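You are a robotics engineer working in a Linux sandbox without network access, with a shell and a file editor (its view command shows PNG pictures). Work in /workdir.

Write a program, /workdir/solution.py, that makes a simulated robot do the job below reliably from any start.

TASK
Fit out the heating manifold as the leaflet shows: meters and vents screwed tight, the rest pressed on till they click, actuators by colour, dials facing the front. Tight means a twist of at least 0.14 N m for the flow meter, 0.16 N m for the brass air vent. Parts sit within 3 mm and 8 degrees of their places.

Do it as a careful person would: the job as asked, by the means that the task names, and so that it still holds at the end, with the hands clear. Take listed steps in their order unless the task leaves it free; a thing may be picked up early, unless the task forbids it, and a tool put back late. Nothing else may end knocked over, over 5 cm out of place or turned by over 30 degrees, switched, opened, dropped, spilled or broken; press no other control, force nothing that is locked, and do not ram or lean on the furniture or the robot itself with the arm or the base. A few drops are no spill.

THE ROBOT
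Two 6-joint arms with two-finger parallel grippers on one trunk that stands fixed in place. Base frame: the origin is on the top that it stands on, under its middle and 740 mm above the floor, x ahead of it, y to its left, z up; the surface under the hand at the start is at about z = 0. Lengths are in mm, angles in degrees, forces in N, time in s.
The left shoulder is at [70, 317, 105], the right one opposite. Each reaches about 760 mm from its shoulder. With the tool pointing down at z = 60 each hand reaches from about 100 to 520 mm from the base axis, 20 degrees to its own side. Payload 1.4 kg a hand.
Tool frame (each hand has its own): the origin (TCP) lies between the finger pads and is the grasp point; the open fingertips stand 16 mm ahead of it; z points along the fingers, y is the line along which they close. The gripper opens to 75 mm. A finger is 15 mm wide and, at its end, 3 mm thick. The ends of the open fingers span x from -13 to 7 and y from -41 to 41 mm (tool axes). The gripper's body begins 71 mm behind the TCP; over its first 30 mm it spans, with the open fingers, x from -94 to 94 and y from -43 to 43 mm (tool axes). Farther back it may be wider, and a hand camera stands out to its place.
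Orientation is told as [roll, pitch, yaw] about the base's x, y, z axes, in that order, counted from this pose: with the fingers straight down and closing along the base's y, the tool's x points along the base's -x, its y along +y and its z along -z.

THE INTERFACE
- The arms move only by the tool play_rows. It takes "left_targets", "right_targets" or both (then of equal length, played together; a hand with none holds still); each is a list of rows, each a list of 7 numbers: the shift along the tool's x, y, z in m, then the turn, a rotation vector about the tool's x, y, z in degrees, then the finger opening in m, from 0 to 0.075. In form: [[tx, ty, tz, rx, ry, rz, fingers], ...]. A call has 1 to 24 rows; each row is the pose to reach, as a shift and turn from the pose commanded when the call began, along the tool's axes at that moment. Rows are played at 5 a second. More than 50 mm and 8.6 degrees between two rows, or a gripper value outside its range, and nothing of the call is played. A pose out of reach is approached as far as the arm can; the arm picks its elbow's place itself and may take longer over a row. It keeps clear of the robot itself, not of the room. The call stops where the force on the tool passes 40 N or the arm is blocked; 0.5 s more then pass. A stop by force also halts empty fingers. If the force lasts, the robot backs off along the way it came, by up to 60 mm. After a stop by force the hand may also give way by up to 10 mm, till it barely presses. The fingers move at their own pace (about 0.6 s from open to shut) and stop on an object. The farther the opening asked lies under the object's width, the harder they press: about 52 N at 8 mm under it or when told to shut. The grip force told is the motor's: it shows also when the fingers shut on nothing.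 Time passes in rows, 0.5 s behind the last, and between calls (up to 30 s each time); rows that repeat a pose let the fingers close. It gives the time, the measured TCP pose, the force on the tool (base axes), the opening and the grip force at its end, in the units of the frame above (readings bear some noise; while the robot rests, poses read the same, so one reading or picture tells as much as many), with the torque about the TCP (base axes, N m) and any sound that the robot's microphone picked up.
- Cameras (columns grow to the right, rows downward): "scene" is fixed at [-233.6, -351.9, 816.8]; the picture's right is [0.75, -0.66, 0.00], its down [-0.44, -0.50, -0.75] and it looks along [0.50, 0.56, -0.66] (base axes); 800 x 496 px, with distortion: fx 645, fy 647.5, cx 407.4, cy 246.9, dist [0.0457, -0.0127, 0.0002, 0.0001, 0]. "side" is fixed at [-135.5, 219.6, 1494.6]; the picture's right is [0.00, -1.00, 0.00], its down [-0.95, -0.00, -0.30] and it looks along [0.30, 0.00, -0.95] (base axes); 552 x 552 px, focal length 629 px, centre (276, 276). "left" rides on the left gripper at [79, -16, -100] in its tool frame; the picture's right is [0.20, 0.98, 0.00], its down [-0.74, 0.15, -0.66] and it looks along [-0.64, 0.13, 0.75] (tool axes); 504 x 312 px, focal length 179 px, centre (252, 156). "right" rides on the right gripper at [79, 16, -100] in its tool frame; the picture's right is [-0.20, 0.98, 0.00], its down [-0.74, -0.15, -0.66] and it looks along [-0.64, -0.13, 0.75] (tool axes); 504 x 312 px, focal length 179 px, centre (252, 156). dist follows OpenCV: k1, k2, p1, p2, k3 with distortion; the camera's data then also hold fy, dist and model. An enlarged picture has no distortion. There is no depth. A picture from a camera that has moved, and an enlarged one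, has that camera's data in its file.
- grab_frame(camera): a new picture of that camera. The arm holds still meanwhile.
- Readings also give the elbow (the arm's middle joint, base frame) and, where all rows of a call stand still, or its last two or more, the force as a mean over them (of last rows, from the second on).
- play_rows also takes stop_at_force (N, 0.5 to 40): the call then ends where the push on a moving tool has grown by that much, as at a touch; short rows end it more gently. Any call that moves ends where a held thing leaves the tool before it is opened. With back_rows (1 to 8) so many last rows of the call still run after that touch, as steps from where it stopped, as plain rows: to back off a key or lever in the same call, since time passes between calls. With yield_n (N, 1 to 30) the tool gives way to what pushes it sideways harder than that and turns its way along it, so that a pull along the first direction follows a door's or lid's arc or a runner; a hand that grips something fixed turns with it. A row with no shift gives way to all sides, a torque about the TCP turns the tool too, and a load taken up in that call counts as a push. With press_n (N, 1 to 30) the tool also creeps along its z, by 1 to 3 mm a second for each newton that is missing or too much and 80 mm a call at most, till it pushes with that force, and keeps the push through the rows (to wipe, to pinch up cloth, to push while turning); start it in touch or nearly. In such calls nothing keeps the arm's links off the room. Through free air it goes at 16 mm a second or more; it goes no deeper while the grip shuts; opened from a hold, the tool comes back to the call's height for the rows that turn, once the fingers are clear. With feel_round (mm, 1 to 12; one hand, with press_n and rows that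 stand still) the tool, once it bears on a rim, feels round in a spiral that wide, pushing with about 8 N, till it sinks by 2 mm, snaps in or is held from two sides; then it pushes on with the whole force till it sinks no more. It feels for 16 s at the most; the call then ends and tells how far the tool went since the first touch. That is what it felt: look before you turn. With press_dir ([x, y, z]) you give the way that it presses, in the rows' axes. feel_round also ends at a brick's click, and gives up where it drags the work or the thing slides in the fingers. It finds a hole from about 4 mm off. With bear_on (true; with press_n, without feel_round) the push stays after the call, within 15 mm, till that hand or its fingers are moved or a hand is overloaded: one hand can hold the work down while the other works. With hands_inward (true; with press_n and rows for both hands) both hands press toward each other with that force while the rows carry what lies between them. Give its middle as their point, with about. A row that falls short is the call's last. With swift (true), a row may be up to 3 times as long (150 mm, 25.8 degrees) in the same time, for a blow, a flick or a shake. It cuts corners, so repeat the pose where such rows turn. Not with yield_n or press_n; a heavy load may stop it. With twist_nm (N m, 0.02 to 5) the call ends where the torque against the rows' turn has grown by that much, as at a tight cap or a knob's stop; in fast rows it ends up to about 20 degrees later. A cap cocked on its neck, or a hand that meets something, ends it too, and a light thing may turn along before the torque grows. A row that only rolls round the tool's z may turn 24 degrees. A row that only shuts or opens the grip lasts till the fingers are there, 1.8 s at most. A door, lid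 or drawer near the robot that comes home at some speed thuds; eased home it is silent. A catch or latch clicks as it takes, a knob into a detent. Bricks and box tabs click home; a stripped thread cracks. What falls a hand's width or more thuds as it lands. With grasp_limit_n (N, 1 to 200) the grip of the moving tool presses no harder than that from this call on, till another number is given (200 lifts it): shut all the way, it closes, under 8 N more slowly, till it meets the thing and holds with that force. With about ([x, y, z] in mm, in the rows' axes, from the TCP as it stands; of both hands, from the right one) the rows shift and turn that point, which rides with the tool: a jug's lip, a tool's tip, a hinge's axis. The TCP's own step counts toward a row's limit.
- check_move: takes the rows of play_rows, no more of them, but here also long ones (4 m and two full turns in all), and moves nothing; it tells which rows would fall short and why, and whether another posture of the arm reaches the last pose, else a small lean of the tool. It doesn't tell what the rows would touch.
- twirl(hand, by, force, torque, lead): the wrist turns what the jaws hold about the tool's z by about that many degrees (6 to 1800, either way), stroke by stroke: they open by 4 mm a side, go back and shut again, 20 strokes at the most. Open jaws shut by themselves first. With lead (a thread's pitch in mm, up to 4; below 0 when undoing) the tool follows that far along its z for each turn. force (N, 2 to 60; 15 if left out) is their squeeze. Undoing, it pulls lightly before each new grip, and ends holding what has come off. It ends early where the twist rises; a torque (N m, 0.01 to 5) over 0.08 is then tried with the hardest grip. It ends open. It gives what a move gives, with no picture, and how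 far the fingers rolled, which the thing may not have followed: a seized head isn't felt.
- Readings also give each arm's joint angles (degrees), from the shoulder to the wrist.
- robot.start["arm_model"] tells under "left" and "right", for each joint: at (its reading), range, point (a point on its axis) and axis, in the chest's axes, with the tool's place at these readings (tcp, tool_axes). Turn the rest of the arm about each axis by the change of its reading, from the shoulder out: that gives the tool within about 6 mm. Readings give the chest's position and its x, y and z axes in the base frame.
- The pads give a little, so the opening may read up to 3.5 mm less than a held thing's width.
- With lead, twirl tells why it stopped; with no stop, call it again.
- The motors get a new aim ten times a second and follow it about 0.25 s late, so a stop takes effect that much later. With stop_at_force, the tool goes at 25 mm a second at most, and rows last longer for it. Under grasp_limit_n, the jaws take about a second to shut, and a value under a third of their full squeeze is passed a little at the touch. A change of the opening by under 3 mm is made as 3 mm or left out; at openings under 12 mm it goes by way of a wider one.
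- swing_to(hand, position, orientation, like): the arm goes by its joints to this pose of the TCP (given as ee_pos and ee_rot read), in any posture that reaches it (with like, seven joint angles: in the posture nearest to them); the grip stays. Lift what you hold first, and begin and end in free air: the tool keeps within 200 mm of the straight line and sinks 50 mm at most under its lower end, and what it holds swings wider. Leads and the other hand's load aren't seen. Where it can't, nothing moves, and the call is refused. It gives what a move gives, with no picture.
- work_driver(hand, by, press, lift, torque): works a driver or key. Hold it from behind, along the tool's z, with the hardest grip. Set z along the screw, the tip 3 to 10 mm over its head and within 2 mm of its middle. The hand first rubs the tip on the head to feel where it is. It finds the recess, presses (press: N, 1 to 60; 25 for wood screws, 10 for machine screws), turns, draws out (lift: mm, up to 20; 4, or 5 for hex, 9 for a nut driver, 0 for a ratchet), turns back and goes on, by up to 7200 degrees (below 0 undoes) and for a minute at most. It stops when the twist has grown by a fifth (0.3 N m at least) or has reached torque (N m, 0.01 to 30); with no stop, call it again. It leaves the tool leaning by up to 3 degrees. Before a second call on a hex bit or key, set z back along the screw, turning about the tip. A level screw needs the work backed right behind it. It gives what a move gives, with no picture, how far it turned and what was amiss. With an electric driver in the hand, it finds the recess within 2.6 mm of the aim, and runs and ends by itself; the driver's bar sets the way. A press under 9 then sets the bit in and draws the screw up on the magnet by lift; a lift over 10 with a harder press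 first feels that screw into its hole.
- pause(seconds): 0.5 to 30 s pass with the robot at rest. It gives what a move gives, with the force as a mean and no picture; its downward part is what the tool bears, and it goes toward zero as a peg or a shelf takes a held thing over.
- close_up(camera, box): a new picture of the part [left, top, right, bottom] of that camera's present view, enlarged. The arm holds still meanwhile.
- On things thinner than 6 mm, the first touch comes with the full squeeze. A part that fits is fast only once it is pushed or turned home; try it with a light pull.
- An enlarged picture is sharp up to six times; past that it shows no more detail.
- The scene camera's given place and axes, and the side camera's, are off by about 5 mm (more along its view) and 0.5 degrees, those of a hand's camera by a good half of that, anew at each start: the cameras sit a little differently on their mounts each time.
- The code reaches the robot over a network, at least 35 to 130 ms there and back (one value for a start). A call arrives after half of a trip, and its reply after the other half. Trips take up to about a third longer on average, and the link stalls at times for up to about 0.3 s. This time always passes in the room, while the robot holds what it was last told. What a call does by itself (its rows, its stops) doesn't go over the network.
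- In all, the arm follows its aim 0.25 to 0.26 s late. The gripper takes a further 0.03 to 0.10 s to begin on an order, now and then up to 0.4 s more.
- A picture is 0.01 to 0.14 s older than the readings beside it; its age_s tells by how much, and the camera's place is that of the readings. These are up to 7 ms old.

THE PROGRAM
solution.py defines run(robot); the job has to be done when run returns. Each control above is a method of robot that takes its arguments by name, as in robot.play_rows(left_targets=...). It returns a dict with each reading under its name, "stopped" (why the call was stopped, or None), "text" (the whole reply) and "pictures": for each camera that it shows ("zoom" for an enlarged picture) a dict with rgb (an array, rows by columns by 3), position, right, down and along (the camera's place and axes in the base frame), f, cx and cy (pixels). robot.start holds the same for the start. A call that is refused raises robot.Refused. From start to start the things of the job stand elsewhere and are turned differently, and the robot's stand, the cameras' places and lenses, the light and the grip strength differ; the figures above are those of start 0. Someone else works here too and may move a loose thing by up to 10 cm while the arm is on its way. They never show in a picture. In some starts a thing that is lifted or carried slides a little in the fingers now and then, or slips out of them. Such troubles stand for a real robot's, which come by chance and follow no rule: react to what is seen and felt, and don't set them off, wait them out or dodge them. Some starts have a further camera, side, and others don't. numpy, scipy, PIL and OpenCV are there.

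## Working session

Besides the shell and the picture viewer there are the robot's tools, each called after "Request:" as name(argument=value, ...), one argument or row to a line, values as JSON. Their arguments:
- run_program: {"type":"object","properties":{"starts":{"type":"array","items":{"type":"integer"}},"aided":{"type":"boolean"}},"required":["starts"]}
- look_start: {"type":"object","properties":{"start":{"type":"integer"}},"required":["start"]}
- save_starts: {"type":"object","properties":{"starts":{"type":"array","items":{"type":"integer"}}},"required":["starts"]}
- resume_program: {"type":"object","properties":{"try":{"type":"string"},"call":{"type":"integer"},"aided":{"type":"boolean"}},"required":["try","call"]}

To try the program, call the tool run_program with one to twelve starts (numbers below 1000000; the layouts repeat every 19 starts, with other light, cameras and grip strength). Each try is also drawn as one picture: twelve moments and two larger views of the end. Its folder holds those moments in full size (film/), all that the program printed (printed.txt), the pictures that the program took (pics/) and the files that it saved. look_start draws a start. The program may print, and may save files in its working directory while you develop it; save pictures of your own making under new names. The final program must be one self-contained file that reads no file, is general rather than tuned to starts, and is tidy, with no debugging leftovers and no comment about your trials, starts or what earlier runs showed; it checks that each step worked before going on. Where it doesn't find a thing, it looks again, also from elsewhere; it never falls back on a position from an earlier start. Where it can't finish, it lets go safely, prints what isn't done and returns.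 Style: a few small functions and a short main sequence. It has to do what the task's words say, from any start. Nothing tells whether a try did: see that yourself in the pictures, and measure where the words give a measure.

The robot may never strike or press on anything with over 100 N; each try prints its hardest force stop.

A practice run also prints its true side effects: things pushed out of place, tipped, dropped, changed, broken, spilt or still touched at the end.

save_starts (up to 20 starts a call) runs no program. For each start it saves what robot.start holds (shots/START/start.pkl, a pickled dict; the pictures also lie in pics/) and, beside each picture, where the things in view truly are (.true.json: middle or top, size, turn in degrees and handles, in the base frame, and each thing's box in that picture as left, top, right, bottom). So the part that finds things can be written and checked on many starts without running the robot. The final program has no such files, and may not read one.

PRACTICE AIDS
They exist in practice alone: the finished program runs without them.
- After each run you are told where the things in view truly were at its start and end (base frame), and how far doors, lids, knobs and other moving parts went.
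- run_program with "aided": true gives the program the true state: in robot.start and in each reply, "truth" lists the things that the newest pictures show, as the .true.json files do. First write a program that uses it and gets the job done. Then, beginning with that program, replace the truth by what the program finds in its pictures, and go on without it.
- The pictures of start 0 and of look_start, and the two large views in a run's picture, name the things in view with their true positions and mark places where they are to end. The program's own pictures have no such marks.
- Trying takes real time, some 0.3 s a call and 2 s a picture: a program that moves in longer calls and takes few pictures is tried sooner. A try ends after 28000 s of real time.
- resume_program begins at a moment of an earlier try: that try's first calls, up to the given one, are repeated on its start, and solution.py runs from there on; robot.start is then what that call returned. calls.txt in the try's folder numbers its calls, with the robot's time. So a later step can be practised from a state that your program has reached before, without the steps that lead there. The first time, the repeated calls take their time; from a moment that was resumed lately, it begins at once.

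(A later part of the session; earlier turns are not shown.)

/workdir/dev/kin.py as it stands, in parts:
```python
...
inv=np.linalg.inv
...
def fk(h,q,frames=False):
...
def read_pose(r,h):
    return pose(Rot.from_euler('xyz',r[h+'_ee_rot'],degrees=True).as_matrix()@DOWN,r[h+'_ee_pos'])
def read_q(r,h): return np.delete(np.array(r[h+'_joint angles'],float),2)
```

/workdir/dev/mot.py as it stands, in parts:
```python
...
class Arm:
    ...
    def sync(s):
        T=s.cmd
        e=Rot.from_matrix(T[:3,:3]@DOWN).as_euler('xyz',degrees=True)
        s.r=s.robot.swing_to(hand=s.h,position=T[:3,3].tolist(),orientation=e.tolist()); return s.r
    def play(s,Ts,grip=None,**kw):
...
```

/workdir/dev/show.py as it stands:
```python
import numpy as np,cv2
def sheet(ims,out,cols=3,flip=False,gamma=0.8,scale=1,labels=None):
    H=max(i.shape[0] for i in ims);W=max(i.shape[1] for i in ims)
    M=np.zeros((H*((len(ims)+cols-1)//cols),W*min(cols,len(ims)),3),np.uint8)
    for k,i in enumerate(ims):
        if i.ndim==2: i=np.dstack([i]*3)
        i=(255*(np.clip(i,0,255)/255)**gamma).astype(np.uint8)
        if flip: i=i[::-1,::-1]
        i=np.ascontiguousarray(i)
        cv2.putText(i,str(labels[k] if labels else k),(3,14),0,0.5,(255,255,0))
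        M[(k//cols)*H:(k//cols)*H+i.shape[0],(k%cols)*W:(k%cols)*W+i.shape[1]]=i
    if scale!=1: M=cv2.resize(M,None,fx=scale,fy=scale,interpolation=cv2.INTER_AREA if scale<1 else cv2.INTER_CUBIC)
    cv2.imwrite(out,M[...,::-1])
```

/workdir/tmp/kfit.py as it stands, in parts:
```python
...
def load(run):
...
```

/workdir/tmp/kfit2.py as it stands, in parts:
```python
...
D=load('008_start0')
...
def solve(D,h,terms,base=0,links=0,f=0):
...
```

View /workdir/tmp/a.png

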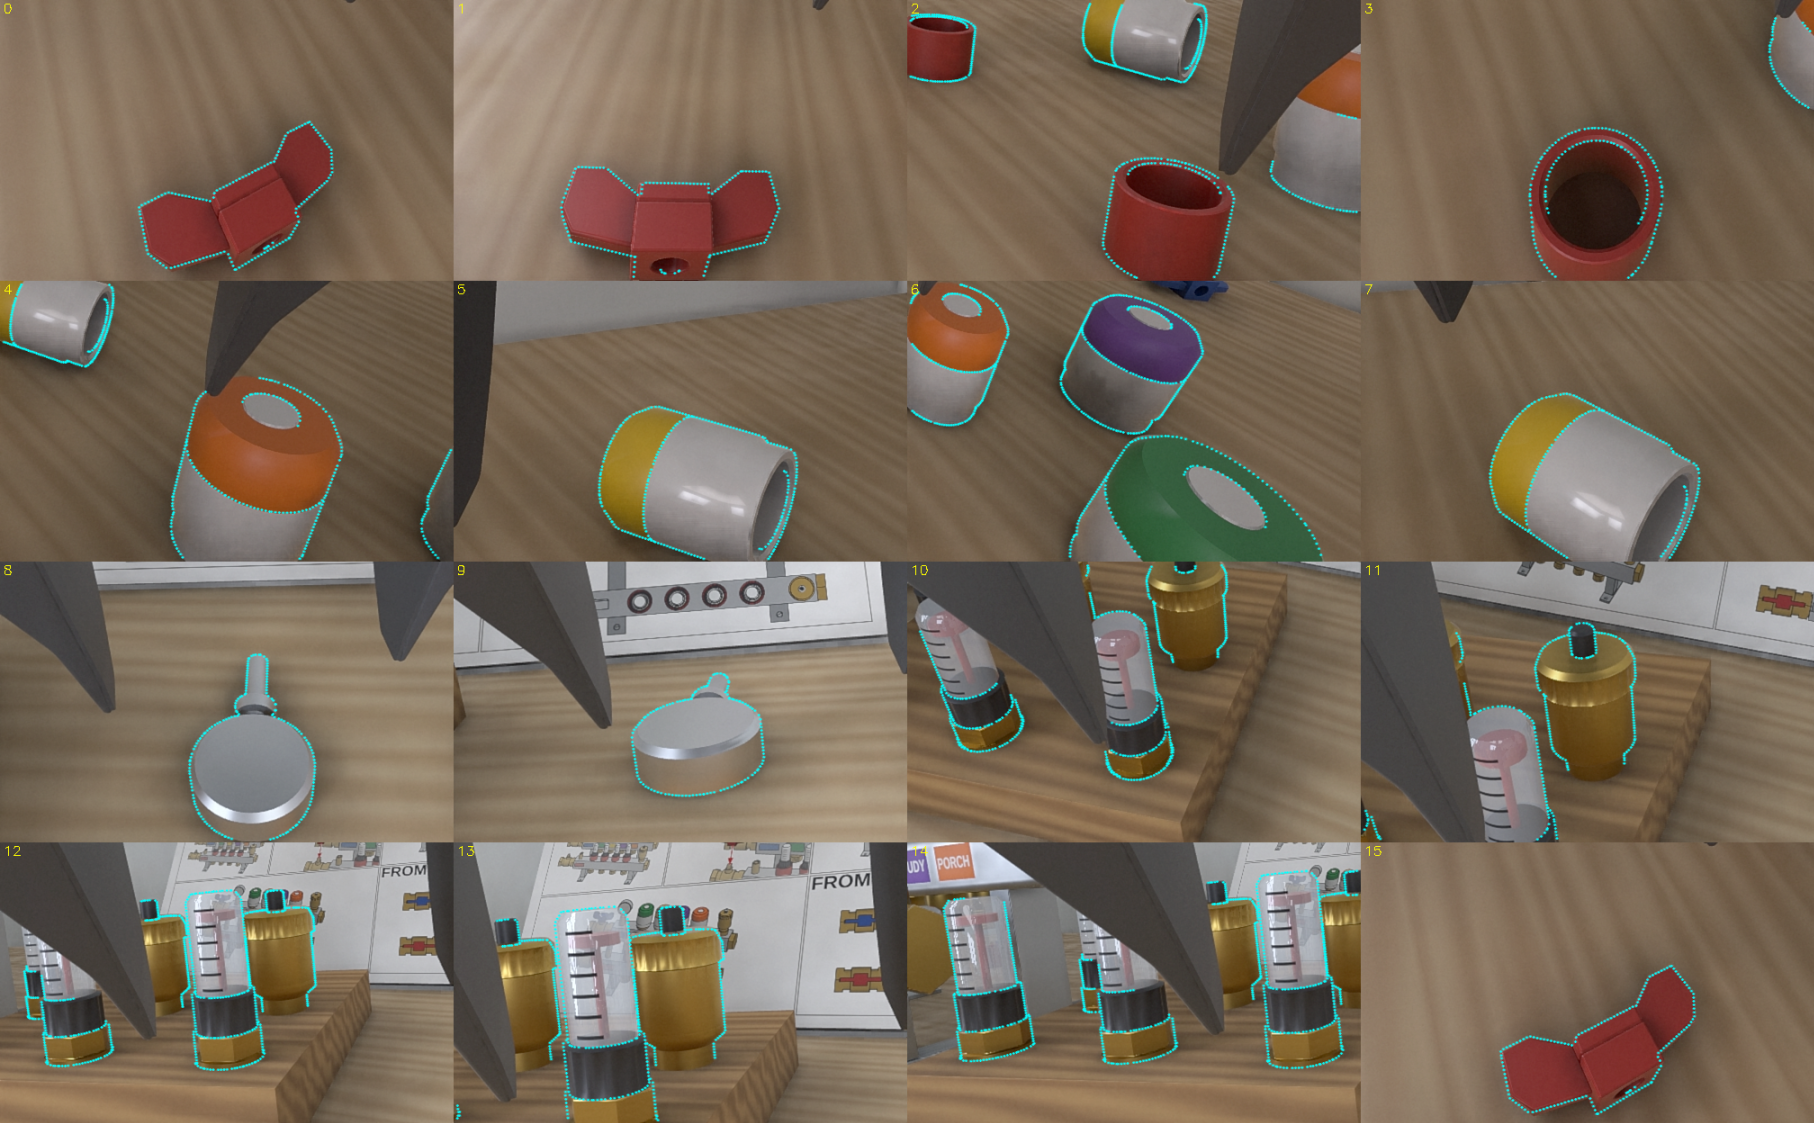

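```bash
mkdir -p /workdir/src; cd /workdir; cat > src/a_geo.py <<'E'
"""Fits out the heating manifold: flow meters, collars, vents, actuators, handles and dials.

Lengths are in mm and angles in degrees. A pose is a 4 x 4 matrix in the base frame. Every part has
its origin at its foot and its z along the way it is put on.
"""
from itertools import product
from math import cos, radians, sin

import cv2
import numpy as np
from numpy.linalg import inv, norm
from scipy.optimize import least_squares
from scipy.spatial import ConvexHull
from scipy.spatial.transform import Rotation

# ---------------------------------------------------------------- geometry

UP = np.array([0, 0, 1.0])


def pose(turn=np.eye(3), at=(0, 0, 0)):
    T = np.eye(4)
    T[:3, :3], T[:3, 3] = turn, at
    return T


def shift(x=0.0, y=0.0, z=0.0):
    return pose(at=(x, y, z))


def rx(angle):
    c, s = cos(radians(angle)), sin(radians(angle))
    return pose([[1, 0, 0], [0, c, -s], [0, s, c]])


def ry(angle):
    c, s = cos(radians(angle)), sin(radians(angle))
    return pose([[c, 0, s], [0, 1, 0], [-s, 0, c]])


def rz(angle):
    c, s = cos(radians(angle)), sin(radians(angle))
    return pose([[c, -s, 0], [s, c, 0], [0, 0, 1]])


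def from_twist(twist):
    return pose(Rotation.from_rotvec(twist[3:], degrees=True).as_matrix(), twist[:3])


def to_twist(T):
    return np.r_[T[:3, 3], Rotation.from_matrix(T[:3, :3]).as_rotvec(degrees=True)]


def apply(T, points):
    return np.asarray(points, float) @ T[:3, :3].T + T[:3, 3]


def unit(v):
    return v / np.maximum(norm(v, axis=-1, keepdims=True), 1e-9)


def heading(v):
    return np.degrees(np.arctan2(v[1], v[0]))


def angle_between(a, b):
    return np.degrees(np.arccos(np.clip(unit(a) @ unit(b), -1, 1)))
E
cat > src/b_shape.py <<'E'
from a_geo import *
# ---------------------------------------------------------------- shapes

PAINTS = dict(
    brass=(150, 110, 35), steel=(150, 150, 150), white=(190, 190, 190), shade=(110, 110, 110),
    dark=(50, 50, 52), black=(20, 18, 15), red=(140, 35, 35), hollow=(60, 14, 14), blue=(25, 55, 130),
    green=(35, 110, 55), yellow=(200, 160, 15), purple=(85, 45, 125), orange=(200, 95, 25),
    finger=(55, 55, 55), table=(135, 118, 100))
ZONES = ("green", "yellow", "purple", "orange")


class Solid:
    """The convex hull of some points, in one paint."""

    def __init__(self, paint, points):
        self.paint, self.points = paint, np.asarray(points, float)
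        hull = ConvexHull(self.points)
        self.planes = hull.equations[np.unique(hull.equations.round(4), axis=0, return_index=True)[1]]
        self.middle = (self.points.min(0) + self.points.max(0)) / 2
        self.radius = norm(self.points - self.middle, axis=1).max()
        face, side = np.nonzero(hull.neighbors > np.arange(len(hull.neighbors))[:, None])
        faces = hull.equations[face], hull.equations[hull.neighbors[face, side]]
        bent = (faces[0][:, :3] * faces[1][:, :3]).sum(1) < 0.99999
        self.edge_faces = [f[bent] for f in faces]
        self.edge_ends = [hull.simplices[face, (side + k) % 3][bent] for k in (1, 2)]


class Thing:
    """Some solids at a pose."""

    def __init__(self, solids, T=None):
        self.solids, self.T = solids, T
        corners = np.vstack([s.points for s in solids])
        self.middle = (corners.min(0) + corners.max(0)) / 2
        self.radius = norm(corners - self.middle, axis=1).max()


def box(x, y, z):
    return np.array(list(product(x, y, z)), float)


def lathe(profile, at=np.eye(4), sides=32):
    """The points of a profile of (radius, height) turned about z."""
    a = np.arange(sides) * 2 * np.pi / sides
    return apply(at, np.vstack([np.c_[r * np.cos(a), r * np.sin(a), np.full(sides, z)] for r, z in profile]))


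def disc(radius, z, at=np.eye(4)):
    return lathe([(radius, z - 0.02), (radius, z + 0.02)], at)


BARS = (shift(), shift(89.7, 0, 40.2))
PORTS = (75, 25, -25, -75)
VENT_Y, DIAL_Y, VALVE_Y = -141, 136.8, 196.7


def bar_solids(rear):
    bar, along = BARS[rear], BARS[rear] @ shift(z=64.3) @ rx(-90) @ rz(30)
    solids = [Solid("steel", apply(bar, np.r_[box((-19.1, 19.1), (-157, 157), (48, 80.2)),
                                              box((-16, 16), (-157, 157), (45, 83.2))]))]
    holes = [(VENT_Y, 11.7, 93.6, 7.6), (DIAL_Y, 7.4, 108.8, 3.4)]
    for y in PORTS:
        if rear:
            solids += [Solid("brass", lathe([(14.5, 88), (14.5, 100), (13.5, 101)], bar @ shift(y=y))),
                       Solid("brass", lathe([(18, 83), (18, 88.6)], bar @ shift(y=y), 6))]
        else:
            holes.append((y, 12.5, 93.5, 9.5))
    for y, radius, top, bore in holes:
        solids += [Solid("brass", lathe([(radius, 83), (radius, top - 0.6), (radius - 0.6, top)], bar @ shift(y=y))),
                   Solid("black", disc(bore, top, bar @ shift(y=y)))]
    for radius, start, end, sides in ((20.1, 159.7, 172.4, 6), (20.1, 221.3, 232.4, 6), (20.3, -172.5, -161, 6),
                                      (17.6, 183, 210.6, 32), (14.3, 172, 222, 32)):
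        solids.append(Solid("brass", lathe([(radius, start), (radius, end)], along, sides)))
    return solids + [Solid("brass", lathe([(7.6, 64), (7.6, 90.7)], bar @ shift(y=VALVE_Y))),
                     Solid("brass", box((-3.2, 3.2), (-3.2, 3.2), (90, 100.7)) + apply(bar, (0, VALVE_Y, 0))),
                     Solid("blue" if rear else "red", apply(bar, box((-19.15, -19), (109, 153), (57, 73.3))))]


def label_solids(colours):
    return [Solid(colour, apply(BARS[1], box((-19.15, -19), (y - 20.2, y + 20.2), (54.2, 76.1))))
            for y, colour in zip(PORTS, colours)]


def part_solids(kind, colour=None):
    if kind == "meter":
        shapes = [("brass", lathe([(9.3, 0), (9.3, 10)])), ("brass", lathe([(12.5, 10), (12.5, 11.5)])),
                  ("brass", lathe([(12, 11), (12, 20.8)])), ("dark", lathe([(11.1, 20.8), (11.1, 34.5)])),
                  ("white", lathe([(9.7, 34.5), (9.7, 67.3), (7.7, 70)]))]
    elif kind == "vent":
        shapes = [("brass", lathe([(7.5, 0), (7.5, 9)])), ("brass", lathe([(10.7, 9), (10.7, 17)])),
                  ("brass", lathe([(11.3, 16.3), (15.3, 19.3), (15.3, 46)])),
                  ("brass", lathe([(17, 45.4), (17, 51), (15, 55.5)])),
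                  ("dark", lathe([(4.1, 55.5), (4.1, 64), (3.1, 65)]))]
    elif kind == "collar":
        shapes = [("red", lathe([(15.9, 0), (16.5, 0.6), (16.5, 21.4), (15.9, 22)])),
                  ("hollow", disc(13.3, 0)), ("hollow", disc(13.3, 22))]
    elif kind == "actuator":
        shapes = [("white", lathe([(19.3, 0), (19.6, 10)])), ("white", lathe([(20, 9), (21, 10), (21, 33.7)])),
                  (colour, lathe([(21, 33.7), (21, 46.3), (17.7, 51.5)])),
                  ("white", lathe([(8.1, 51.5), (8.1, 52)])), ("shade", disc(15.3, 0))]
    elif kind == "handle":
        wing = np.array([(x, y, z) for x, z in ((9, 4), (9, 15.1), (26.4, 7.3), (30, 13), (28.5, 23), (20, 23))
                         for y in (-3.4, 3.4)])
        shapes = [(colour, box((-9, 9), (-9, 9), (0, 16))), (colour, wing), (colour, wing * (-1, 1, 1))]
    else:
        shapes = [("white", lathe([(20, -7.3), (20, 5), (17.6, 7.3)], shift(z=51) @ ry(90))),
                  ("white", lathe([(3.6, 0), (3.6, 21)])), ("white", lathe([(7.3, 21), (7.3, 24)])),
                  ("white", lathe([(4.6, 24), (4.6, 33)]))]
    return [Solid(*shape) for shape in shapes]


def gripper_solids(opening):
    solids = [Solid("finger", box((-96, 4), (-48, 48), (-80, -50)))]
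    for side in (-1, 1):
        blade = [(x, side * (opening / 2 + t), z) for x, z, thick in
                 ((7, 16, 3), (-8, 16, 3), (8, -48, 27), (-50, -30, 20), (-50, -48, 27)) for t in (0, thick)]
        solids += [Solid("finger", blade),
                   Solid("finger", box((-96, 8), (side * opening / 2, side * (opening / 2 + 27)), (-60, -36)))]
    return solids
E
cat > src/c_sight.py <<'E'
from b_shape import *
# ---------------------------------------------------------------- fitting shapes to pictures


class View:
    """A picture with its camera's pose."""

    def __init__(self, picture, T):
        self.rgb, self.T, self.f = picture["rgb"], T, picture["f"]
        self.centre = np.array([picture["cx"], picture["cy"]])
        self.size = np.array(self.rgb.shape[1::-1])
        self.smooth = cv2.GaussianBlur(self.rgb.astype(np.float32), (0, 0), 0.8)

    def pixels(self, in_camera):
        return in_camera[..., :2] / np.maximum(in_camera[..., 2:], 1e-3) * self.f + self.centre

    def project(self, points):
        return self.pixels(apply(inv(self.T), points))

    def shows(self, pixels, border=3):
        return ((pixels > border) & (pixels < self.size - border)).all(-1)

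    def onto(self, pixels, height):
        """Where the rays through these pixels meet a level plane."""
        rays = np.insert((np.asarray(pixels) - self.centre) / self.f, 2, 1, axis=-1) @ self.T[:3, :3].T
        return self.T[:3, 3] + rays * (height - self.T[2, 3]) / np.minimum(rays[..., 2:], -1e-3)


def camera_pose(picture):
    return pose(np.array([picture["right"], picture["down"], picture["along"]]).T, picture["position"])


def sample(image, pixels):
    pixels = (pixels - 0.5).astype(np.float32)
    return cv2.remap(image, pixels[..., 0], pixels[..., 1], cv2.INTER_LINEAR, borderMode=cv2.BORDER_REPLICATE)


def tone(rgb):
    """Log colour in which brightness counts less than hue."""
    log = np.log(np.asarray(rgb, np.float32) + 6)
    return log - 0.65 * log.mean(-1, keepdims=True)


TONES = {paint: tone(rgb) for paint, rgb in PAINTS.items()}


def passes(body, eye, rays):
    gap = body.middle - eye
    along = rays @ gap
    return np.nonzero((gap @ gap - along ** 2 < body.radius ** 2) & (along > -body.radius))[0]


def cast(things, eye, points):
    """The first solid on each ray from the eye through the points (or None), and its distance."""
    first, depth = np.full(len(points), None), np.full(len(points), np.inf)
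    directions = unit(points - eye)
    for thing in things:
        start, rays = apply(inv(thing.T), eye), directions @ thing.T[:3, :3]
        near = passes(thing, start, rays)
        for solid in thing.solids if len(near) else ():
            k = near[passes(solid, start, rays[near])]
            if len(k):
                rate = rays[k] @ solid.planes[:, :3].T + 1e-12
                reach = -(solid.planes[:, :3] @ start + solid.planes[:, 3]) / rate
                enter = np.where(rate < 0, reach, 0).max(1)
                hit = (enter < np.where(rate >= 0, reach, np.inf).min(1)) & (enter < depth[k])
                first[k[hit]], depth[k[hit]] = solid, enter[hit]
    return first, depth


def silhouette(solid, eye, step):
    """Points along a solid's outline, and their outward normals."""
    front, back = (faces @ np.r_[eye, 1] > 0 for faces in solid.edge_faces)
    a, b = (solid.points[ends[front != back]] for ends in solid.edge_ends)
    lengths = norm(np.cross(b - a, unit(a - eye)), axis=1)
    marks = np.arange(step / 2, lengths.sum(), step)
    k = np.searchsorted(np.cumsum(lengths), marks)
    points = b[k] + (a - b)[k] * ((np.cumsum(lengths)[k] - marks) / lengths[k])[:, None]
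    normals = unit(np.cross((b - a)[k], points - eye))
    return points, normals * np.sign(((points - solid.middle) * normals).sum(1))[:, None]


def outline(thing, eye, step, others=()):
    """A thing's visible edges, in its own frame: points, normals and the change of tone across them."""
    solids = [s for s in thing.solids if s.paint != "steel"]
    pieces = [silhouette(s, apply(inv(thing.T), eye), step) for s in solids]
    points, normals = (np.vstack(column) for column in zip(*pieces))
    owner = np.repeat(solids, [len(p) for p, _ in pieces])
    scene = [thing, *others]
    inner, _ = cast(scene, eye, apply(thing.T, points - 0.15 * normals))
    outer, depth = cast(scene, eye, apply(thing.T, points + 0.7 * normals))
    _, cover = cast(others, eye, apply(thing.T, points + 2 * normals))
    contrast = np.array([TONES[a.paint] - TONES[b.paint if b else "table"] for a, b in zip(owner, outer)])
    keep = (inner == owner) & contrast.any(1) & (cover > norm(apply(thing.T, points) - eye, axis=1) + 3)
    return points[keep], normals[keep], unit(contrast[keep])


def edge_offsets(view, pixels, across, contrast, reach):
    """How far along `across` the picture's edge lies from each pixel, and how strong it is."""
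    steps = np.arange(-reach - 1.5, reach + 1.6, 0.5)
    line = pixels[:, None] + across[:, None] * steps[:, None]
    profile = sum(sample(view.smooth, line + across[:, None, ::-1] * (k, -k)) for k in (-1.5, 0, 1.5)) / 3
    a, b, steps = profile[:, :-4], profile[:, 4:], steps[2:-2]
    change = (a - b) / ((a + b) / 2 + 12 + 0.15 * (a + b).mean(-1, keepdims=True))
    strength = ((change - 0.65 * change.mean(-1, keepdims=True)) * contrast[:, None]).sum(-1)
    peak = (strength * np.exp(-0.5 * (steps / reach) ** 2))[:, 1:-1].argmax(1) + 1
    before, best, after = (strength[np.arange(len(peak)), peak + k] for k in (-1, 0, 1))
    fine = 0.5 * (before - after) / np.minimum(before - 2 * best + after, -1e-6)
    return steps[peak] + 0.5 * np.clip(fine, -1, 1), np.maximum(best, 0)


def rate_poses(view, thing, poses, blur, others=(), step=4):
    """How well each of some poses near the thing's own puts its outline on the picture's edges."""
    points, normals, contrast = outline(thing, view.T[:3, 3], step, others)
    if len(points) < 5:
        return np.zeros(len(poses))
    spread = normals * blur / view.f * norm(apply(thing.T, points) - view.T[:3, 3], axis=1, keepdims=True)
    image, scores = tone(cv2.GaussianBlur(view.smooth, (0, 0), blur / 1.5)), []
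    for batch in np.array_split(inv(view.T) @ poses, len(poses) // 300 + 1):
        inner, outer = (view.pixels((points + k * spread) @ batch[:, :3, :3].transpose(0, 2, 1) + batch[:, None, :3, 3])
                        for k in (-1, 1))
        change = ((sample(image, inner) - sample(image, outer)) * contrast).sum(-1)
        scores.append((np.tanh(change / 0.3) * view.shows(inner)).mean(1))
    return np.concatenate(scores)


def edge_terms(view, T, edges, reach):
    """For the edge points in a view: slope by the pose, offset, trust and tolerance (pixels)."""
    to_camera = inv(view.T) @ T
    seen = view.shows(view.pixels(apply(to_camera, edges[0])))
    if seen.sum() < 5:
        return np.zeros((0, 9))
    points, normals, contrast = (column[seen] for column in edges)
    pixels = view.pixels(apply(to_camera, points))
    across = (view.pixels(apply(to_camera, points + 0.1 * normals)) - pixels) / 0.1
    gain = norm(across, axis=1, keepdims=True)
    reach = max(1.5, reach * np.median(gain))
    offset, strength = edge_offsets(view, pixels, across / gain, contrast, reach)
    slope = np.c_[normals, np.radians(np.cross(points, normals))] * gain
    return np.c_[slope, offset, np.clip(strength / 0.08, 0, 1), np.full(len(offset), max(0.7, reach / 4))]


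def refine(views, thing, reaches, spread, others=(), step=2):
    """Moves a thing's outline onto the edges in the views, seeking ever less far (reaches, mm).

    spread is how far its pose may be off along and about its own axes. Gives the pose, its information
    matrix and the share of the outline that lies on an edge.
    """
    fitted, prior = Thing(thing.solids, thing.T), np.diag(1.0 / np.square(spread))
    for reach in reaches:
        eyes = {tuple(view.T[:3, 3]) for view in views}
        edges = {eye: outline(fitted, np.array(eye), step, others) for eye in eyes}
        terms = np.vstack([edge_terms(view, fitted.T, edges[tuple(view.T[:3, 3])], reach) for view in views])
        if len(terms) < 12:
            return thing.T, prior, 0.0
        slope, (offset, trust, tolerance) = terms[:, :6], terms[:, 6:].T
        back, move = to_twist(inv(fitted.T) @ thing.T), np.zeros(6)
        for power in (0.3, 1, 1, 1, 1, 1):
            weight = 0.1 * trust / tolerance ** 2 / (1 + ((offset - slope @ move) / tolerance) ** 2) ** power
            information = slope.T @ (slope * weight[:, None])
            move = np.linalg.solve(information + prior, slope.T @ (weight * offset) + prior @ back)
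        fitted.T = fitted.T @ from_twist(move)
    return fitted.T, information, np.mean((abs(offset - slope @ move) < 1.5) & (trust > 0.6))
E
cat > src/d_arm.py <<'E'
from c_sight import *
# ---------------------------------------------------------------- the arms

DOWN = pose(np.diag([-1.0, 1, -1]))
LOWEST, HIGHEST = np.array([[-148, -88, 2, -88, 2, -118], [173, 118, 175, 88, 178, 118]])
FRICTION = np.array([0.3, 0.45, 0.6, 0.6, 0.5, 0.6])


def links(side, q):
    """The frames of an arm's links and its tool, seen from its foot; side is 1 right and -1 left."""
    frames = [shift(z=105) @ rz(side * q[0])]
    for joint in (shift(20) @ ry(q[1]), shift(z=264) @ ry(q[2] - 90), shift(245, 0, 60) @ ry(q[3] - 90),
                  shift(z=-74) @ rx(side * (90 - q[4])), rz(-side * q[5]), shift(-44, 0, -166.3) @ DOWN):
        frames.append(frames[-1] @ joint)
    return frames


def solve_joints(side, T):
    """The joint angles that put the tool at T, seen from the arm's foot; None if it is too far."""
    wrist = apply(T, (-44, 0, -166.3))
    azimuth = heading(wrist)
    M = rz(-azimuth) @ T @ DOWN
    pitch, roll, yaw = np.degrees([np.arctan2(M[0, 2], M[2, 2]), -np.arcsin(M[1, 2]), np.arctan2(M[1, 0], M[1, 1])])
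    out = np.hypot(*wrist[:2]) - 20 + 74 * sin(radians(pitch))
    up = wrist[2] - 105 + 74 * cos(radians(pitch))
    bend = (out ** 2 + up ** 2 - 264 ** 2 - 252.24 ** 2) / (2 * 264 * 252.24)
    if abs(bend) > 1:
        return None
    shoulder = heading((up, out)) - heading((264 + 252.24 * bend, 252.24 * np.sqrt(1 - bend ** 2)))
    elbow = np.degrees(np.arccos(bend)) + 13.76
    return np.array([side * azimuth, shoulder, elbow, (pitch + 360 - shoulder - elbow) % 360 - 180,
                     90 - side * roll, -side * yaw])


def between(A, B, mm=30, degrees=7):
    """Evenly spaced poses after A up to B."""
    twist = to_twist(inv(A) @ B)
    count = int(np.ceil(max(norm(twist[:3]) / mm, norm(twist[3:]) / degrees, 1)))
    return [A @ from_twist(twist * k / count) for k in range(1, count + 1)]


class Arm:
    """One arm. Its poses are true ones: `error` holds how its foot, joints and camera differ from the readings."""

    def __init__(self, robot, name):
        self.robot, self.name, self.side = robot, name, 1 if name == "right" else -1
        self.foot = shift(60, -300 * self.side)
        self.error, self.opening, self.held = np.zeros(18), 75.0, None
        self.take(robot.start)
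        self.aim = self.q.copy()
        self.lens = robot.start["pictures"][name]
        self.mount = inv(self.as_read(self.q)) @ camera_pose(self.lens)

    def take(self, reply):
        turn = Rotation.from_euler("xyz", reply[self.name + "_ee_rot"], degrees=True).as_matrix()
        self.q = solve_joints(self.side, inv(self.foot) @ pose(turn, reply[self.name + "_ee_pos"]) @ DOWN)
        self.reply, self.width = reply, reply[self.name + "_width"]

    def as_read(self, q):
        return self.foot @ links(self.side, q)[-1]

    def tool(self, q=None, error=None):
        q, error = self.q if q is None else q, self.error if error is None else error
        return self.foot @ from_twist(error[:6]) @ links(self.side, q + error[6:12])[-1]

    def camera(self, q=None, error=None):
        return self.tool(q, error) @ self.mount @ from_twist((self.error if error is None else error)[12:])

    def joints(self, T):
        """The joint readings at a true tool pose; None if out of reach."""
        q = solve_joints(self.side, inv(self.foot @ from_twist(self.error[:6])) @ T)
        return None if q is None else q - self.error[6:12]

    def play(self, postures, opening=None, **options):
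        """Plays rows of joint angles; tells whether they ran to their end."""
        self.opening = self.opening if opening is None else opening
        for k in range(0, len(postures), 24):
            start = inv(self.as_read(self.aim))
            rows = [[*twist[:3] / 1000, *twist[3:], self.opening / 1000]
                    for twist in (to_twist(start @ self.as_read(q)) for q in postures[k:k + 24])]
            self.take(self.robot.play_rows(**{self.name + "_targets": rows}, **options))
            self.aim = postures[k:k + 24][-1]
            if self.reply["stopped"] or "press_n" in options:
                self.aim = self.q.copy()
            if self.reply["stopped"]:
                return False
        return True

    def rest(self):
        """Makes the commanded pose the one that the arm stands at."""
        self.take(self.robot.swing_to(hand=self.name, position=self.reply[self.name + "_ee_pos"],
                                      orientation=self.reply[self.name + "_ee_rot"]))
        self.aim = self.q.copy()

    def swing(self, q):
        """Goes to a posture with all joints moving evenly."""
        poses = [self.as_read(p) for p in np.linspace(self.aim, q, 13)]
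        steps = np.array([to_twist(inv(a) @ b) for a, b in zip(poses, poses[1:])])
        count = 12 * max(norm(steps[:, :3], axis=1).max() / 45, norm(steps[:, 3:], axis=1).max() / 8)
        return self.play(list(np.linspace(self.aim, q, int(count) + 2)[1:]))

    def line(self, T, mm=30, degrees=7, **options):
        return self.play([self.joints(p) for p in between(self.tool(self.aim), T, mm, degrees)], **options)

    def settle(self, T, within=0.8, point=(0, 0, 0), tries=8):
        """Works against the joints' friction till a point of the hand is where T has it."""
        goal = self.joints(T)
        for _ in range(tries):
            miss = goal - self.q
            if norm(apply(self.tool(), point) - apply(T, point)) < within and abs(miss).max() < 1:
                break
            lead = np.sign(miss) * np.maximum(np.sign(miss) * (self.aim - self.q), 0.7 * FRICTION)
            self.play([np.where(abs(miss) > 0.1, goal + lead, self.aim)])

    def grip(self, opening, force=200):
        self.play([self.aim], opening, grasp_limit_n=force)

    def gripper(self):
        return Thing(gripper_solids(self.width), self.tool())

    def look(self):
        return View(self.robot.grab_frame(camera=self.name)["pictures"][self.name], self.camera())

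    def zoom(self, points, margin=10):
        """An enlarged view of these points; None if none of them is in sight."""
        whole = View(self.lens, self.camera())
        pixels = whole.project(points)
        pixels = pixels[whole.shows(pixels)]
        if not len(pixels):
            return None
        low, high = pixels.min(0) - margin, pixels.max(0) + margin
        size = whole.size * np.clip(((high - low) / whole.size).max(), 1 / 6, 1)
        corner = np.clip((low + high - size) / 2, 0, whole.size - size)
        reply = self.robot.close_up(camera=self.name, box=[int(v) for v in (*corner, *(corner + size))])
        return View(reply["pictures"]["zoom"], whole.T)
E
cat > dev/xp.py <<'E'
"""experiment helpers on start 0"""
import sys,pickle
sys.path[:0]=['/workdir/src','/workdir/dev']
from d_arm import *
from show import sheet
np.set_printoptions(precision=1,suppress=True,linewidth=200)
def tool(p,azim=0,lean=0,roll=0): return shift(*p)@rz(azim)@ry(-lean)@rz(roll)@DOWN
def arms0(robot):
    err=pickle.load(open('/workdir/tmp/err0.pkl','rb'));out={}
    st=robot.start
    if 'left' not in st.get('pictures',{}):
        st['pictures']={h:robot.grab_frame(camera=h)['pictures'][h] for h in('left','right')}
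    for h in('left','right'):
        a=out[h]=Arm(robot,h);a.error=err[h];a.rest()
    return out
M0=shift(284.64,234.73)
MAN=bar_solids(0)+bar_solids(1)+label_solids(ZONES)
def draw(view,things,others=(),step=1.5):
    im=view.rgb.copy()
    for t in things:
        P,N,E=outline(t,view.T[:3,3],step,[o for o in list(things)+list(others) if o is not t])
        for u in view.project(apply(t.T,P)):
            if abs(u).max()<2000: cv2.circle(im,tuple(((u-0.5)*16).astype(int).tolist()),12,(0,255,255),-1,cv2.LINE_AA,4)
    return im
def go(a,T):
    q=a.joints(T);assert q is not None and (q>LOWEST).all() and (q<HIGHEST).all(),q
    return a.swing(q)
def said(a):
    return ' | '.join(l for l in a.reply['text'].split('\n') if l and not l.startswith(('left_','right_','chest','time')))+f" t={a.reply['time']} F={a.reply[a.name+'_ft_force']} tq={a.reply[a.name+'_wrist_torque']} w={a.width} g={a.reply[a.name+'_grasp_force']}"
E
cat > tmp/err0.py <<'E'
import sys,pickle; sys.path[:0]=['dev','tmp','src']
import kfit2
from xp import *
class R: start=pickle.load(open('shots/0/start.pkl','rb'))
err={}
for h in('left','right'):
    a=Arm(R,h);D=[d for d in kfit2.D if d['h']==h]
    pr=np.array([15,15,15,2,2,.01,3,3,3,3,3,3,3,3,3,.3,.3,.3])
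    f=lambda e:np.array([to_twist(inv(d['W'])@a.camera(d['qr'],e)) for d in D])
    s=least_squares(lambda e:np.r_[(f(e)/[.5,.5,.5,.15,.15,.15]).ravel(),e/pr],np.zeros(18),loss='soft_l1')
    print(s.x,f(s.x).std(0).round(2).tolist(),to_twist(inv(a.mount)@D[0]['mount']));err[h]=s.x
pickle.dump(err,open('tmp/err0.pkl','wb'))
E
timeout 200 python tmp/err0.py
```

```text
[-19.2   1.4  -1.8   0.4  -0.9   0.   -0.7   0.3  -0.1  -4.7  -1.9   1.   -3.4   0.9   0.3   0.1  -0.1  -0. ] [0.71, 0.72, 0.95, 0.21, 0.18, 0.15] [ 0.6  0.2 -0.5  0.  -0.  -0. ]
[-1.2  1.5 -4.3 -0.2 -0.8  0.   0.4  0.1 -0.3 -0.2  1.2 -1.9 -0.7  1.6 -2.6 -0.1  0.1  0.1] [0.48, 0.37, 0.6, 0.1, 0.15, 0.1] [-0.1  0.1  1.3 -0.1  0.  -0. ]
```

```bash
cd /workdir; cat > tmp/l.py <<'E'
import sys,pickle; sys.path[:0]=['dev','tmp','src']
from xp import *
import kin
np.set_printoptions(precision=2)
for run in('008_start0','008_start19'):
  D=pickle.load(open(f'tmp/{run}.pkl','rb'))
  for h in('left','right'):
    d=[x for x in D if x['h']==h]
    a=np.array([to_twist(inv(kin.read_pose(x['r'],h))@x['C']) for x in d]);print(h,'ee->cam',a.mean(0),a.std(0))
    a=np.array([to_twist(inv(kin.fk(h,kin.read_q(x['r'],h)))@x['C']) for x in d]);print(h,'q->cam',a.mean(0),a.std(0))
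    a=np.array([to_twist(inv(kin.fk(h,kin.read_q(x['r'],h)))@kin.read_pose(x['r'],h)) for x in d]);print(h,'q->ee',a.mean(0),a.std(0))
for s in range(0,19,3):
    st=pickle.load(open(f'shots/{s}/start.pkl','rb'))
    print(s,[to_twist(inv(kin.read_pose(st,h))@camera_pose(st['pictures'][h])) for h in('left','right')],st['pictures']['left']['f'],st['pictures']['right']['f'],st['pictures']['left']['cx'])
print(st['left_ee_pos'],st['pictures']['left']['position'],st['pictures']['left']['right'])
E
timeout 100 python tmp/l.py
```

```text
left ee->cam [ 79.42 -16.25 -99.64 -34.34 -27.96  74.74] [0.36 0.6  0.28 0.04 0.04 0.03]
left q->cam [ 79.49 -16.27 -99.63 -34.35 -27.95  74.75] [0.42 0.62 0.33 0.05 0.05 0.05]
left q->ee [ 0.06 -0.    0.01 -0.02 -0.    0.  ] [0.25 0.22 0.23 0.06 0.05 0.06]
right ee->cam [  78.1    16.74 -100.09  -29.5   -36.27   96.84] [0.42 0.51 0.27 0.04 0.04 0.03]
right q->cam [  78.07   16.76 -100.05  -29.51  -36.26   96.85] [0.44 0.55 0.39 0.04 0.06 0.06]
right q->ee [-0.03  0.02  0.05 -0.01  0.    0.01] [0.21 0.24 0.27 0.06 0.06 0.06]
left ee->cam [ 79.77 -16.02 -99.59 -34.37 -27.99  74.73] [0.33 0.89 0.35 0.04 0.04 0.03]
left q->cam [ 79.73 -16.09 -99.67 -34.38 -27.99  74.73] [0.34 0.89 0.4  0.04 0.05 0.05]
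left q->ee [-0.04 -0.06 -0.08 -0.   -0.   -0.  ] [0.2  0.19 0.22 0.05 0.05 0.04]
right ee->cam [  77.65   16.59 -100.01  -29.54  -36.25   96.81] [0.48 0.83 0.35 0.05 0.05 0.02]
right q->cam [  77.58   16.62 -100.07  -29.55  -36.28   96.82] [0.52 0.86 0.34 0.06 0.06 0.04]
right q->ee [-0.11  0.   -0.1   0.01 -0.03  0.02] [0.21 0.22 0.2  0.05 0.05 0.05]
0 [array([ 79.17, -16.76, -99.18, -34.39, -27.93,  74.75]), array([  78.98,   17.03, -101.05,  -29.46,  -36.23,   96.89])] 178.8 178.8 252.0
3 [array([ 78.32, -16.92, -99.33, -34.34, -28.04,  74.6 ]), array([  79.26,   16.46, -100.93,  -29.5 ,  -36.26,   96.78])] 178.8 178.8 252.0
6 [array([ 77.92, -16.56, -98.88, -34.44, -28.02,  74.69]), array([  79.41,   15.58, -101.02,  -29.57,  -36.24,   96.79])] 178.8 178.8 252.0
9 [array([ 78.69, -15.43, -98.85, -34.36, -27.76,  74.68]), array([  78.  ,   15.87, -101.13,  -29.57,  -36.03,   96.8 ])] 178.8 178.8 252.0
12 [array([ 79.02, -17.03, -98.96, -34.34, -27.87,  74.81]), array([  79.44,   17.24, -101.1 ,  -29.42,  -36.16,   96.9 ])] 178.8 178.8 252.0
15 [array([ 78.  , -16.79, -99.1 , -34.3 , -27.91,  74.58]), array([  79.42,   16.08, -100.82,  -29.55,  -36.22,   96.7 ])] 178.8 178.8 252.0
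18 [array([ 78.63, -16.48, -99.3 , -34.38, -27.93,  74.78]), array([  79.62,   16.85, -100.87,  -29.45,  -36.23,   96.82])] 178.8 178.8 252.0
[255.4, 480.0, 125.6] [176.2 462.1 224.2] [-0.21  0.98  0.01]
```

```bash
cd /workdir; cat >> dev/xp.py <<'E'
REC=[]
def rec(name,a,views,**kw):
    REC.append(dict(name=name,h=a.name,tool=a.tool(),w=a.width,views=[(dict(rgb=v.rgb,f=v.f,cx=v.centre[0],cy=v.centre[1]),v.T) for v in views],**kw));pickle.dump(REC,open('rec.pkl','wb'))
def corners(t): return apply(t.T,np.vstack([s.points for s in t.solids]))
def see(a,t,reaches,spread,others=(),name='see'):
    v=a.zoom(corners(t));T0=t.T
    t.T,_,sup=refine([v],t,reaches,spread,[a.gripper(),*others],1)
    print(name,to_twist(inv(T0)@t.T),round(sup,2));rec(name,a,[v],T=t.T,T0=T0);IMS.append(draw(v,[t],[a.gripper(),*others]))
IMS=[]
def dump(): sheet(IMS,'my.png',4,True,scale=0.9)
def pick(a,t,T,opening,others=(),up=45,force=200):
    go(a,shift(z=up)@T);T0=t.T
    see(a,t,[4,3,2,1,0.7],[4,4,3,.3,.3,5],others,'before')
    T=t.T@inv(T0)@T
    a.line(shift(z=15)@T,opening=opening);a.settle(shift(z=15)@T,1.5);a.line(T,8);a.settle(T,1.5)
    a.grip(0,force);G=inv(a.tool())@t.T;print('grip',said(a),to_twist(G))
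    a.line(shift(z=up)@T,10);t.T=a.tool()@G
    see(a,t,[3,2,1,0.7],[2,2,2,3,3,3],others,'held')
    return inv(a.tool())@t.T
def hover(a,t,G,man,slot,T,others=(),gap=10):
    """T: tool pose with the part at slot"""
    spin=inv(man.T@slot)@T@G;spin=rz(heading(spin[:3,0]))
    go(a,shift(z=50)@T);a.line(shift(z=gap)@T)
    t.T=a.tool()@G
    vs=[a.zoom(apply(man.T@slot,box((-50,50),(-70,70),(-20,20))),0),a.look()];T0=man.T
    man.T,_,sup=refine(vs,man,[5,3,2,1,0.7],[4,4,4,.4,.4,.4],[a.gripper(),t,*others],2);print('man',to_twist(inv(T0)@man.T),round(sup,2),apply(man.T,slot[:3,3])-apply(T0,slot[:3,3]))
    rec('man',a,vs,T=man.T);IMS.append(draw(vs[0],[man],[a.gripper(),t],2))
    see(a,t,[2,1,0.7],[1,1,1,2,2,2],[man,*others],'hover');G=inv(a.tool())@t.T
    T=man.T@slot@spin@inv(G)
    a.settle(shift(z=4)@T,0.7,G[:3,3]);print('settled',to_twist(inv(man.T@slot@spin)@a.tool()@G),a.reply['time'])
    return T,G
E
cat > solution.py <<'E'
import sys;sys.path.insert(0,'/workdir/dev')
from xp import *
def run(robot):
    A=arms0(robot);a=A['left'];man=Thing(MAN,M0)
    go(a,tool([200,540,260],55,30));go(a,tool([270,200,260],-20,30));go(a,tool([274,-5,200],-50,30))
    m=Thing(part_solids('meter'),shift(274,-5,18))
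    G=pick(a,m,tool([274,-5,78],-50,0),50,up=30)
    go(a,tool([280,50,210],-40,20));go(a,tool([285,150,210],-20,20))
    slot=shift(0,-75,93.5)
    T=tool(apply(M0@slot,(0,0,60)),0,0)
    try:
        spin=inv(man.T@slot)@T@G;spin=rz(heading(spin[:3,0]))
        a.line(shift(z=20)@T)
        import xp;xp.go=lambda *x:None
        T,G=hover(a,m,G,man,slot,T)
        rel=lambda:to_twist(inv(man.T@slot@spin)@a.tool()@G)
        a.play([a.aim]*3,press_n=8,feel_round=4);print(said(a),rel())
        m.T=a.tool()@G;see(a,m,[2,1,0.7],[1,1,1,2,2,2],[man],'in')
        a.take(robot.twirl(hand='left',by=1080,lead=1.5,torque=0.2));print(said(a),rel())
        m.T=man.T@slot@shift(z=-8);see(a,m,[3,2,1,0.7],[1,1,3,2,2,2],[man],'end');print(to_twist(inv(man.T@slot)@m.T))
    finally: dump()
E
```

```text
(no output)
```

Request:
run_program(
  starts=[0],
)

```text
start 0: the program crashed; ended at 8 s after 5 calls; force stops 0; side effects: none; picture: runs/010_start0/film.png
truly, at the start (base frame, mm): flow meter middle [274.0, -5.0, 53.0], turned -79.0 degrees; flow meter middle [287.0, -70.0, 53.0], turned -79.0 degrees; flow meter middle [299.0, -134.0, 53.0], turned -79.0 degrees; flow meter middle [336.0, 7.0, 53.0], turned -79.0 degrees; red locking collar middle [272.0, 581.0, 11.0], turned 39.0 degrees; red locking collar middle [69.0, 483.0, 11.0], turned -146.0 degrees; red locking collar middle [278.0, 741.0, 11.0], turned 90.0 degrees; red locking collar middle [521.0, 413.0, 11.0], turned 2.0 degrees; brass air vent middle [349.0, -57.0, 52.0], turned -79.0 degrees; brass air vent middle [362.0, -122.0, 52.0], turned -79.0 degrees; green actuator middle [354.0, 503.0, 26.0], turned -101.0 degrees; yellow actuator middle [382.0, 718.0, 21.0], turned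 117.0 degrees; purple actuator middle [436.0, 539.0, 26.0], turned -75.0 degrees; orange actuator middle [365.0, 592.0, 26.0], turned -108.0 degrees; red valve handle middle [143.0, 505.0, 9.0], turned -176.0 degrees; blue valve handle middle [621.0, 540.0, 9.0], turned 140.0 degrees
truly, at the end (base frame, mm): flow meter middle [274.0, -5.0, 53.0], turned -79.0 degrees; flow meter middle [287.0, -70.0, 53.0], turned -79.0 degrees; flow meter middle [299.0, -134.0, 53.0], turned -79.0 degrees; flow meter middle [336.0, 7.0, 53.0], turned -79.0 degrees; red locking collar middle [272.0, 581.0, 11.0], turned 39.0 degrees; red locking collar middle [69.0, 483.0, 11.0], turned -146.0 degrees; red locking collar middle [278.0, 741.0, 11.0], turned 90.0 degrees; red locking collar middle [521.0, 413.0, 11.0], turned 2.0 degrees; brass air vent middle [349.0, -57.0, 52.0], turned -79.0 degrees; brass air vent middle [362.0, -122.0, 52.0], turned -79.0 degrees; green actuator middle [354.0, 503.0, 26.0], turned -101.0 degrees; yellow actuator middle [382.0, 718.0, 21.0], turned 117.0 degrees; purple actuator middle [436.0, 539.0, 26.0], turned -75.0 degrees; orange actuator middle [365.0, 592.0, 26.0], turned -108.0 degrees; red valve handle middle [143.0, 505.0, 9.0], turned -176.0 degrees; blue valve handle middle [621.0, 540.0, 9.0], turned 140.0 degrees
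Traceback (most recent call last):
  File "solution.py", line 7, in run
    G=pick(a,m,tool([274,-5,78],-50,0),50,up=30)
  File "/workdir/dev/xp.py", line 41, in pick
    go(a,shift(z=up)@T);T0=t.T
    ~~^^^^^^^^^^^^^^^^^
  File "/workdir/dev/xp.py", line 26, in go
    q=a.joints(T);assert q is not None and (q>LOWEST).all() and (q<HIGHEST).all(),q
                         ^^^^^^^^^^^^^^^^^^^^^^^^^^^^^^^^^^^^^^^^^^^^^^^^^^^^^^^^
AssertionError: [52.5 37.2 58.7 88.8 91.   0.8]
```

```bash
cd /workdir; python - <<'E'
import re
s=open('dev/xp.py').read()
s=s.replace("    go(a,shift(z=50)@T);a.line(shift(z=gap)@T)\n","    go(a,shift(z=up)@T);a.line(shift(z=gap)@T)\n").replace("others=(),gap=10):","others=(),gap=10,up=50):")
s+='''
def about(A,deg): return A@rz(deg)@inv(A)
def down(a): return (-a.tool(a.aim)[2,:3]).tolist()
def arc(a,A,T,d0,d1,step=7,**kw):
    n=int(np.ceil(abs(d1-d0)/step))
    return a.play([a.joints(about(A,d)@T) for d in np.linspace(d0,d1,n+1)[1:]],**kw)
'''
open('dev/xp.py','w').write(s)
E
cat > solution.py <<'E'
import sys;sys.path.insert(0,'/workdir/dev')
from xp import *
def run(robot):
    A=arms0(robot);a=A['left'];man=Thing(MAN,M0)
    go(a,tool([200,540,260],55,30));go(a,tool([270,200,260],-20,30));go(a,tool([274,-5,200],-50,30))
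    m=Thing(part_solids('meter'),shift(274,-5,18))
    G=pick(a,m,tool([274,-5,78],-50,20),45,up=30)
    go(a,tool([280,50,210],-40,30));go(a,tool([285,150,210],-20,30))
    slot=shift(0,-75,93.5)
    T=tool(apply(M0@slot,(0,0,60)),10,20)
    try:
        spin=inv(man.T@slot)@T@G;spin=rz(heading(spin[:3,0]))
        T,G=hover(a,m,G,man,slot,T,up=30)
        S=man.T@slot
        rel=lambda:to_twist(inv(S@spin)@a.tool()@G)
        a.play([a.aim]*3,press_n=8,feel_round=4,press_dir=down(a));print(said(a),rel())
        m.T=a.tool()@G;see(a,m,[2,1,0.7],[1,1,1,2,2,2],[man],'in');print(to_twist(inv(S)@m.T))
        for k in range(10):
            z=rel()[2];Tz=shift(z=z)@T
            arc(a,S,Tz,0,-90,press_n=5,press_dir=down(a),twist_nm=0.25);print(said(a),rel())
            z=rel()[2];Tz=shift(z=z)@T
            a.grip(32);a.rest()
            if k%3==0: m.T=S@shift(z=z);see(a,m,[3,2,1,0.7],[1,1,3,2,2,2],[man],'end');print(to_twist(inv(S)@m.T))
            arc(a,S,Tz,rel()[5],0);a.settle(Tz,1.5);a.grip(0,15)
        a.grip(40)
    finally: dump()
E
```

```text
(no output)
```

Request:
run_program(
  starts=[0],
)

```text
start 0: the program crashed; ended at 99 s after 60 calls; force stops 1, the hardest at 40 N; side effects: mani bars is still touched; picture: runs/011_start0/film.png
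truly, at the start (base frame, mm): flow meter middle [274.0, -5.0, 53.0], turned -79.0 degrees; flow meter middle [287.0, -70.0, 53.0], turned -79.0 degrees; flow meter middle [299.0, -134.0, 53.0], turned -79.0 degrees; flow meter middle [336.0, 7.0, 53.0], turned -79.0 degrees; red locking collar middle [272.0, 581.0, 11.0], turned 39.0 degrees; red locking collar middle [69.0, 483.0, 11.0], turned -146.0 degrees; red locking collar middle [278.0, 741.0, 11.0], turned 90.0 degrees; red locking collar middle [521.0, 413.0, 11.0], turned 2.0 degrees; brass air vent middle [349.0, -57.0, 52.0], turned -79.0 degrees; brass air vent middle [362.0, -122.0, 52.0], turned -79.0 degrees; green actuator middle [354.0, 503.0, 26.0], turned -101.0 degrees; yellow actuator middle [382.0, 718.0, 21.0], turned 117.0 degrees; purple actuator middle [436.0, 539.0, 26.0], turned -75.0 degrees; orange actuator middle [365.0, 592.0, 26.0], turned -108.0 degrees; red valve handle middle [143.0, 505.0, 9.0], turned -176.0 degrees; blue valve handle middle [621.0, 540.0, 9.0], turned 140.0 degrees
truly, at the end (base frame, mm): flow meter middle [182.0, 154.0, 12.0], turned 99.0 degrees; flow meter middle [287.0, -70.0, 53.0], turned -79.0 degrees; flow meter middle [299.0, -134.0, 53.0], turned -79.0 degrees; flow meter middle [337.0, 8.0, 53.0], turned -79.0 degrees; red locking collar middle [272.0, 581.0, 11.0], turned 39.0 degrees; red locking collar middle [69.0, 483.0, 11.0], turned -146.0 degrees; red locking collar middle [278.0, 741.0, 11.0], turned 90.0 degrees; red locking collar middle [521.0, 413.0, 11.0], turned 2.0 degrees; brass air vent middle [349.0, -57.0, 52.0], turned -79.0 degrees; brass air vent middle [362.0, -122.0, 52.0], turned -79.0 degrees; green actuator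 middle [354.0, 503.0, 26.0], turned -101.0 degrees; yellow actuator middle [382.0, 718.0, 21.0], turned 117.0 degrees; purple actuator middle [436.0, 539.0, 26.0], turned -75.0 degrees; orange actuator middle [365.0, 592.0, 26.0], turned -108.0 degrees; red valve handle middle [143.0, 505.0, 9.0], turned -176.0 degrees; blue valve handle middle [621.0, 540.0, 9.0], turned 140.0 degrees
turn about the tool's z of: [120.0, -120.0] t=14.2 F=[-0.1, 0.3, 0.7] tq=[0.0, -0.03, -0.01] w=17.6 g=51.8 [  20.2   -0.1   54.7  -68.  -146.4   11.8]
held [ 0.4 -0.   0.1 -0.3 -0.5 -0. ] 0.89
man [ 0.5  1.4  0.5  0.1 -0.1  0.2] 0.91 [0.6 1.2 0.3]
hover [ 0.5 -0.3  0.2 -0.4 -0.8  0.1] 0.81
settled [-0.6  0.2  3.7  0.1  0.1 -0.1] 25.4
left joints allow a turn about the tool's z of: [170.0, -80.0] | the left tool went since the first touch: [0.2, -0.4, -0.1] t=43.4 F=[-1.2, -1.2, 8.7] tq=[0.09, 0.0, 0.04] w=17.6 g=52.4 [ 0.5 -6.8  1.3 -4.3 -0.1 -0.9]
in [-0.6  0.4 -0.5  0.9  1.2 -0. ] 0.89
[ 5.5 -3.3  0.8 -3.6 -0.9 58.8]
left joints allow a turn about the tool's z of: [60.0, -180.0] t=47.5 F=[-0.4, 0.2, 9.0] tq=[-0.03, -0.13, 0.0] w=17.6 g=52.3 [  5.8  -7.7   1.   -0.2  -2.6 -89.1]
end [-0.1 -0.4 -0.9  0.6 -0.6  0. ] 0.17
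[-0.1 -0.4  0.1  0.6 -0.6  0. ]
left joints allow a turn about the tool's z of: [60.0, -180.0] t=58.8 F=[-0.7, 0.3, -0.1] tq=[0.0, -0.05, 0.05] w=0.0 g=15.3 [  1.1  -0.8 -35.5  -0.5  -1.1 -89.9]
left joints allow a turn about the tool's z of: [60.0, -180.0] t=69.2 F=[-2.0, 0.4, 4.4] tq=[0.01, -0.01, 0.01] w=0.0 g=9.9 [  2.   -1.4 -51.9  -0.9  -1.7 -89.3]
left joints allow a turn about the tool's z of: [60.0, -180.0] | stops so far: 1, the hardest at 40 N t=89.0 F=[-3.1, 0.8, 6.5] tq=[-0.03, -0.05, 0.05] w=0.0 g=3.5 [  3.8  -2.4 -51.7  -0.6  -2.2 -89.1]
end [ 0. -0.  0.  0. -0. -0.] 0.0
[  0.   -0.  -51.7   0.   -0.   -0. ]
Traceback (most recent call last):
  File "solution.py", line 24, in run
    arc(a,S,Tz,rel()[5],0);a.settle(Tz,1.5);a.grip(0,15)
                           ~~~~~~~~^^^^^^^^
  File "/workdir/src/d_arm.py", line 113, in settle
    self.play([np.where(abs(miss) > 0.1, goal + lead, self.aim)])
    ~~~~~~~~~^^^^^^^^^^^^^^^^^^^^^^^^^^^^^^^^^^^^^^^^^^^^^^^^^^^^
  File "/workdir/src/d_arm.py", line 81, in play
    self.take(self.robot.play_rows(**{self.name + "_targets": rows}, **options))
              ~~~~~~~~~~~~~~~~~~~~^^^^^^^^^^^^^^^^^^^^^^^^^^^^^^^^^^^^^^^^^^^^^
Refused: row 1 steps farther than a row can; nothing moved
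```

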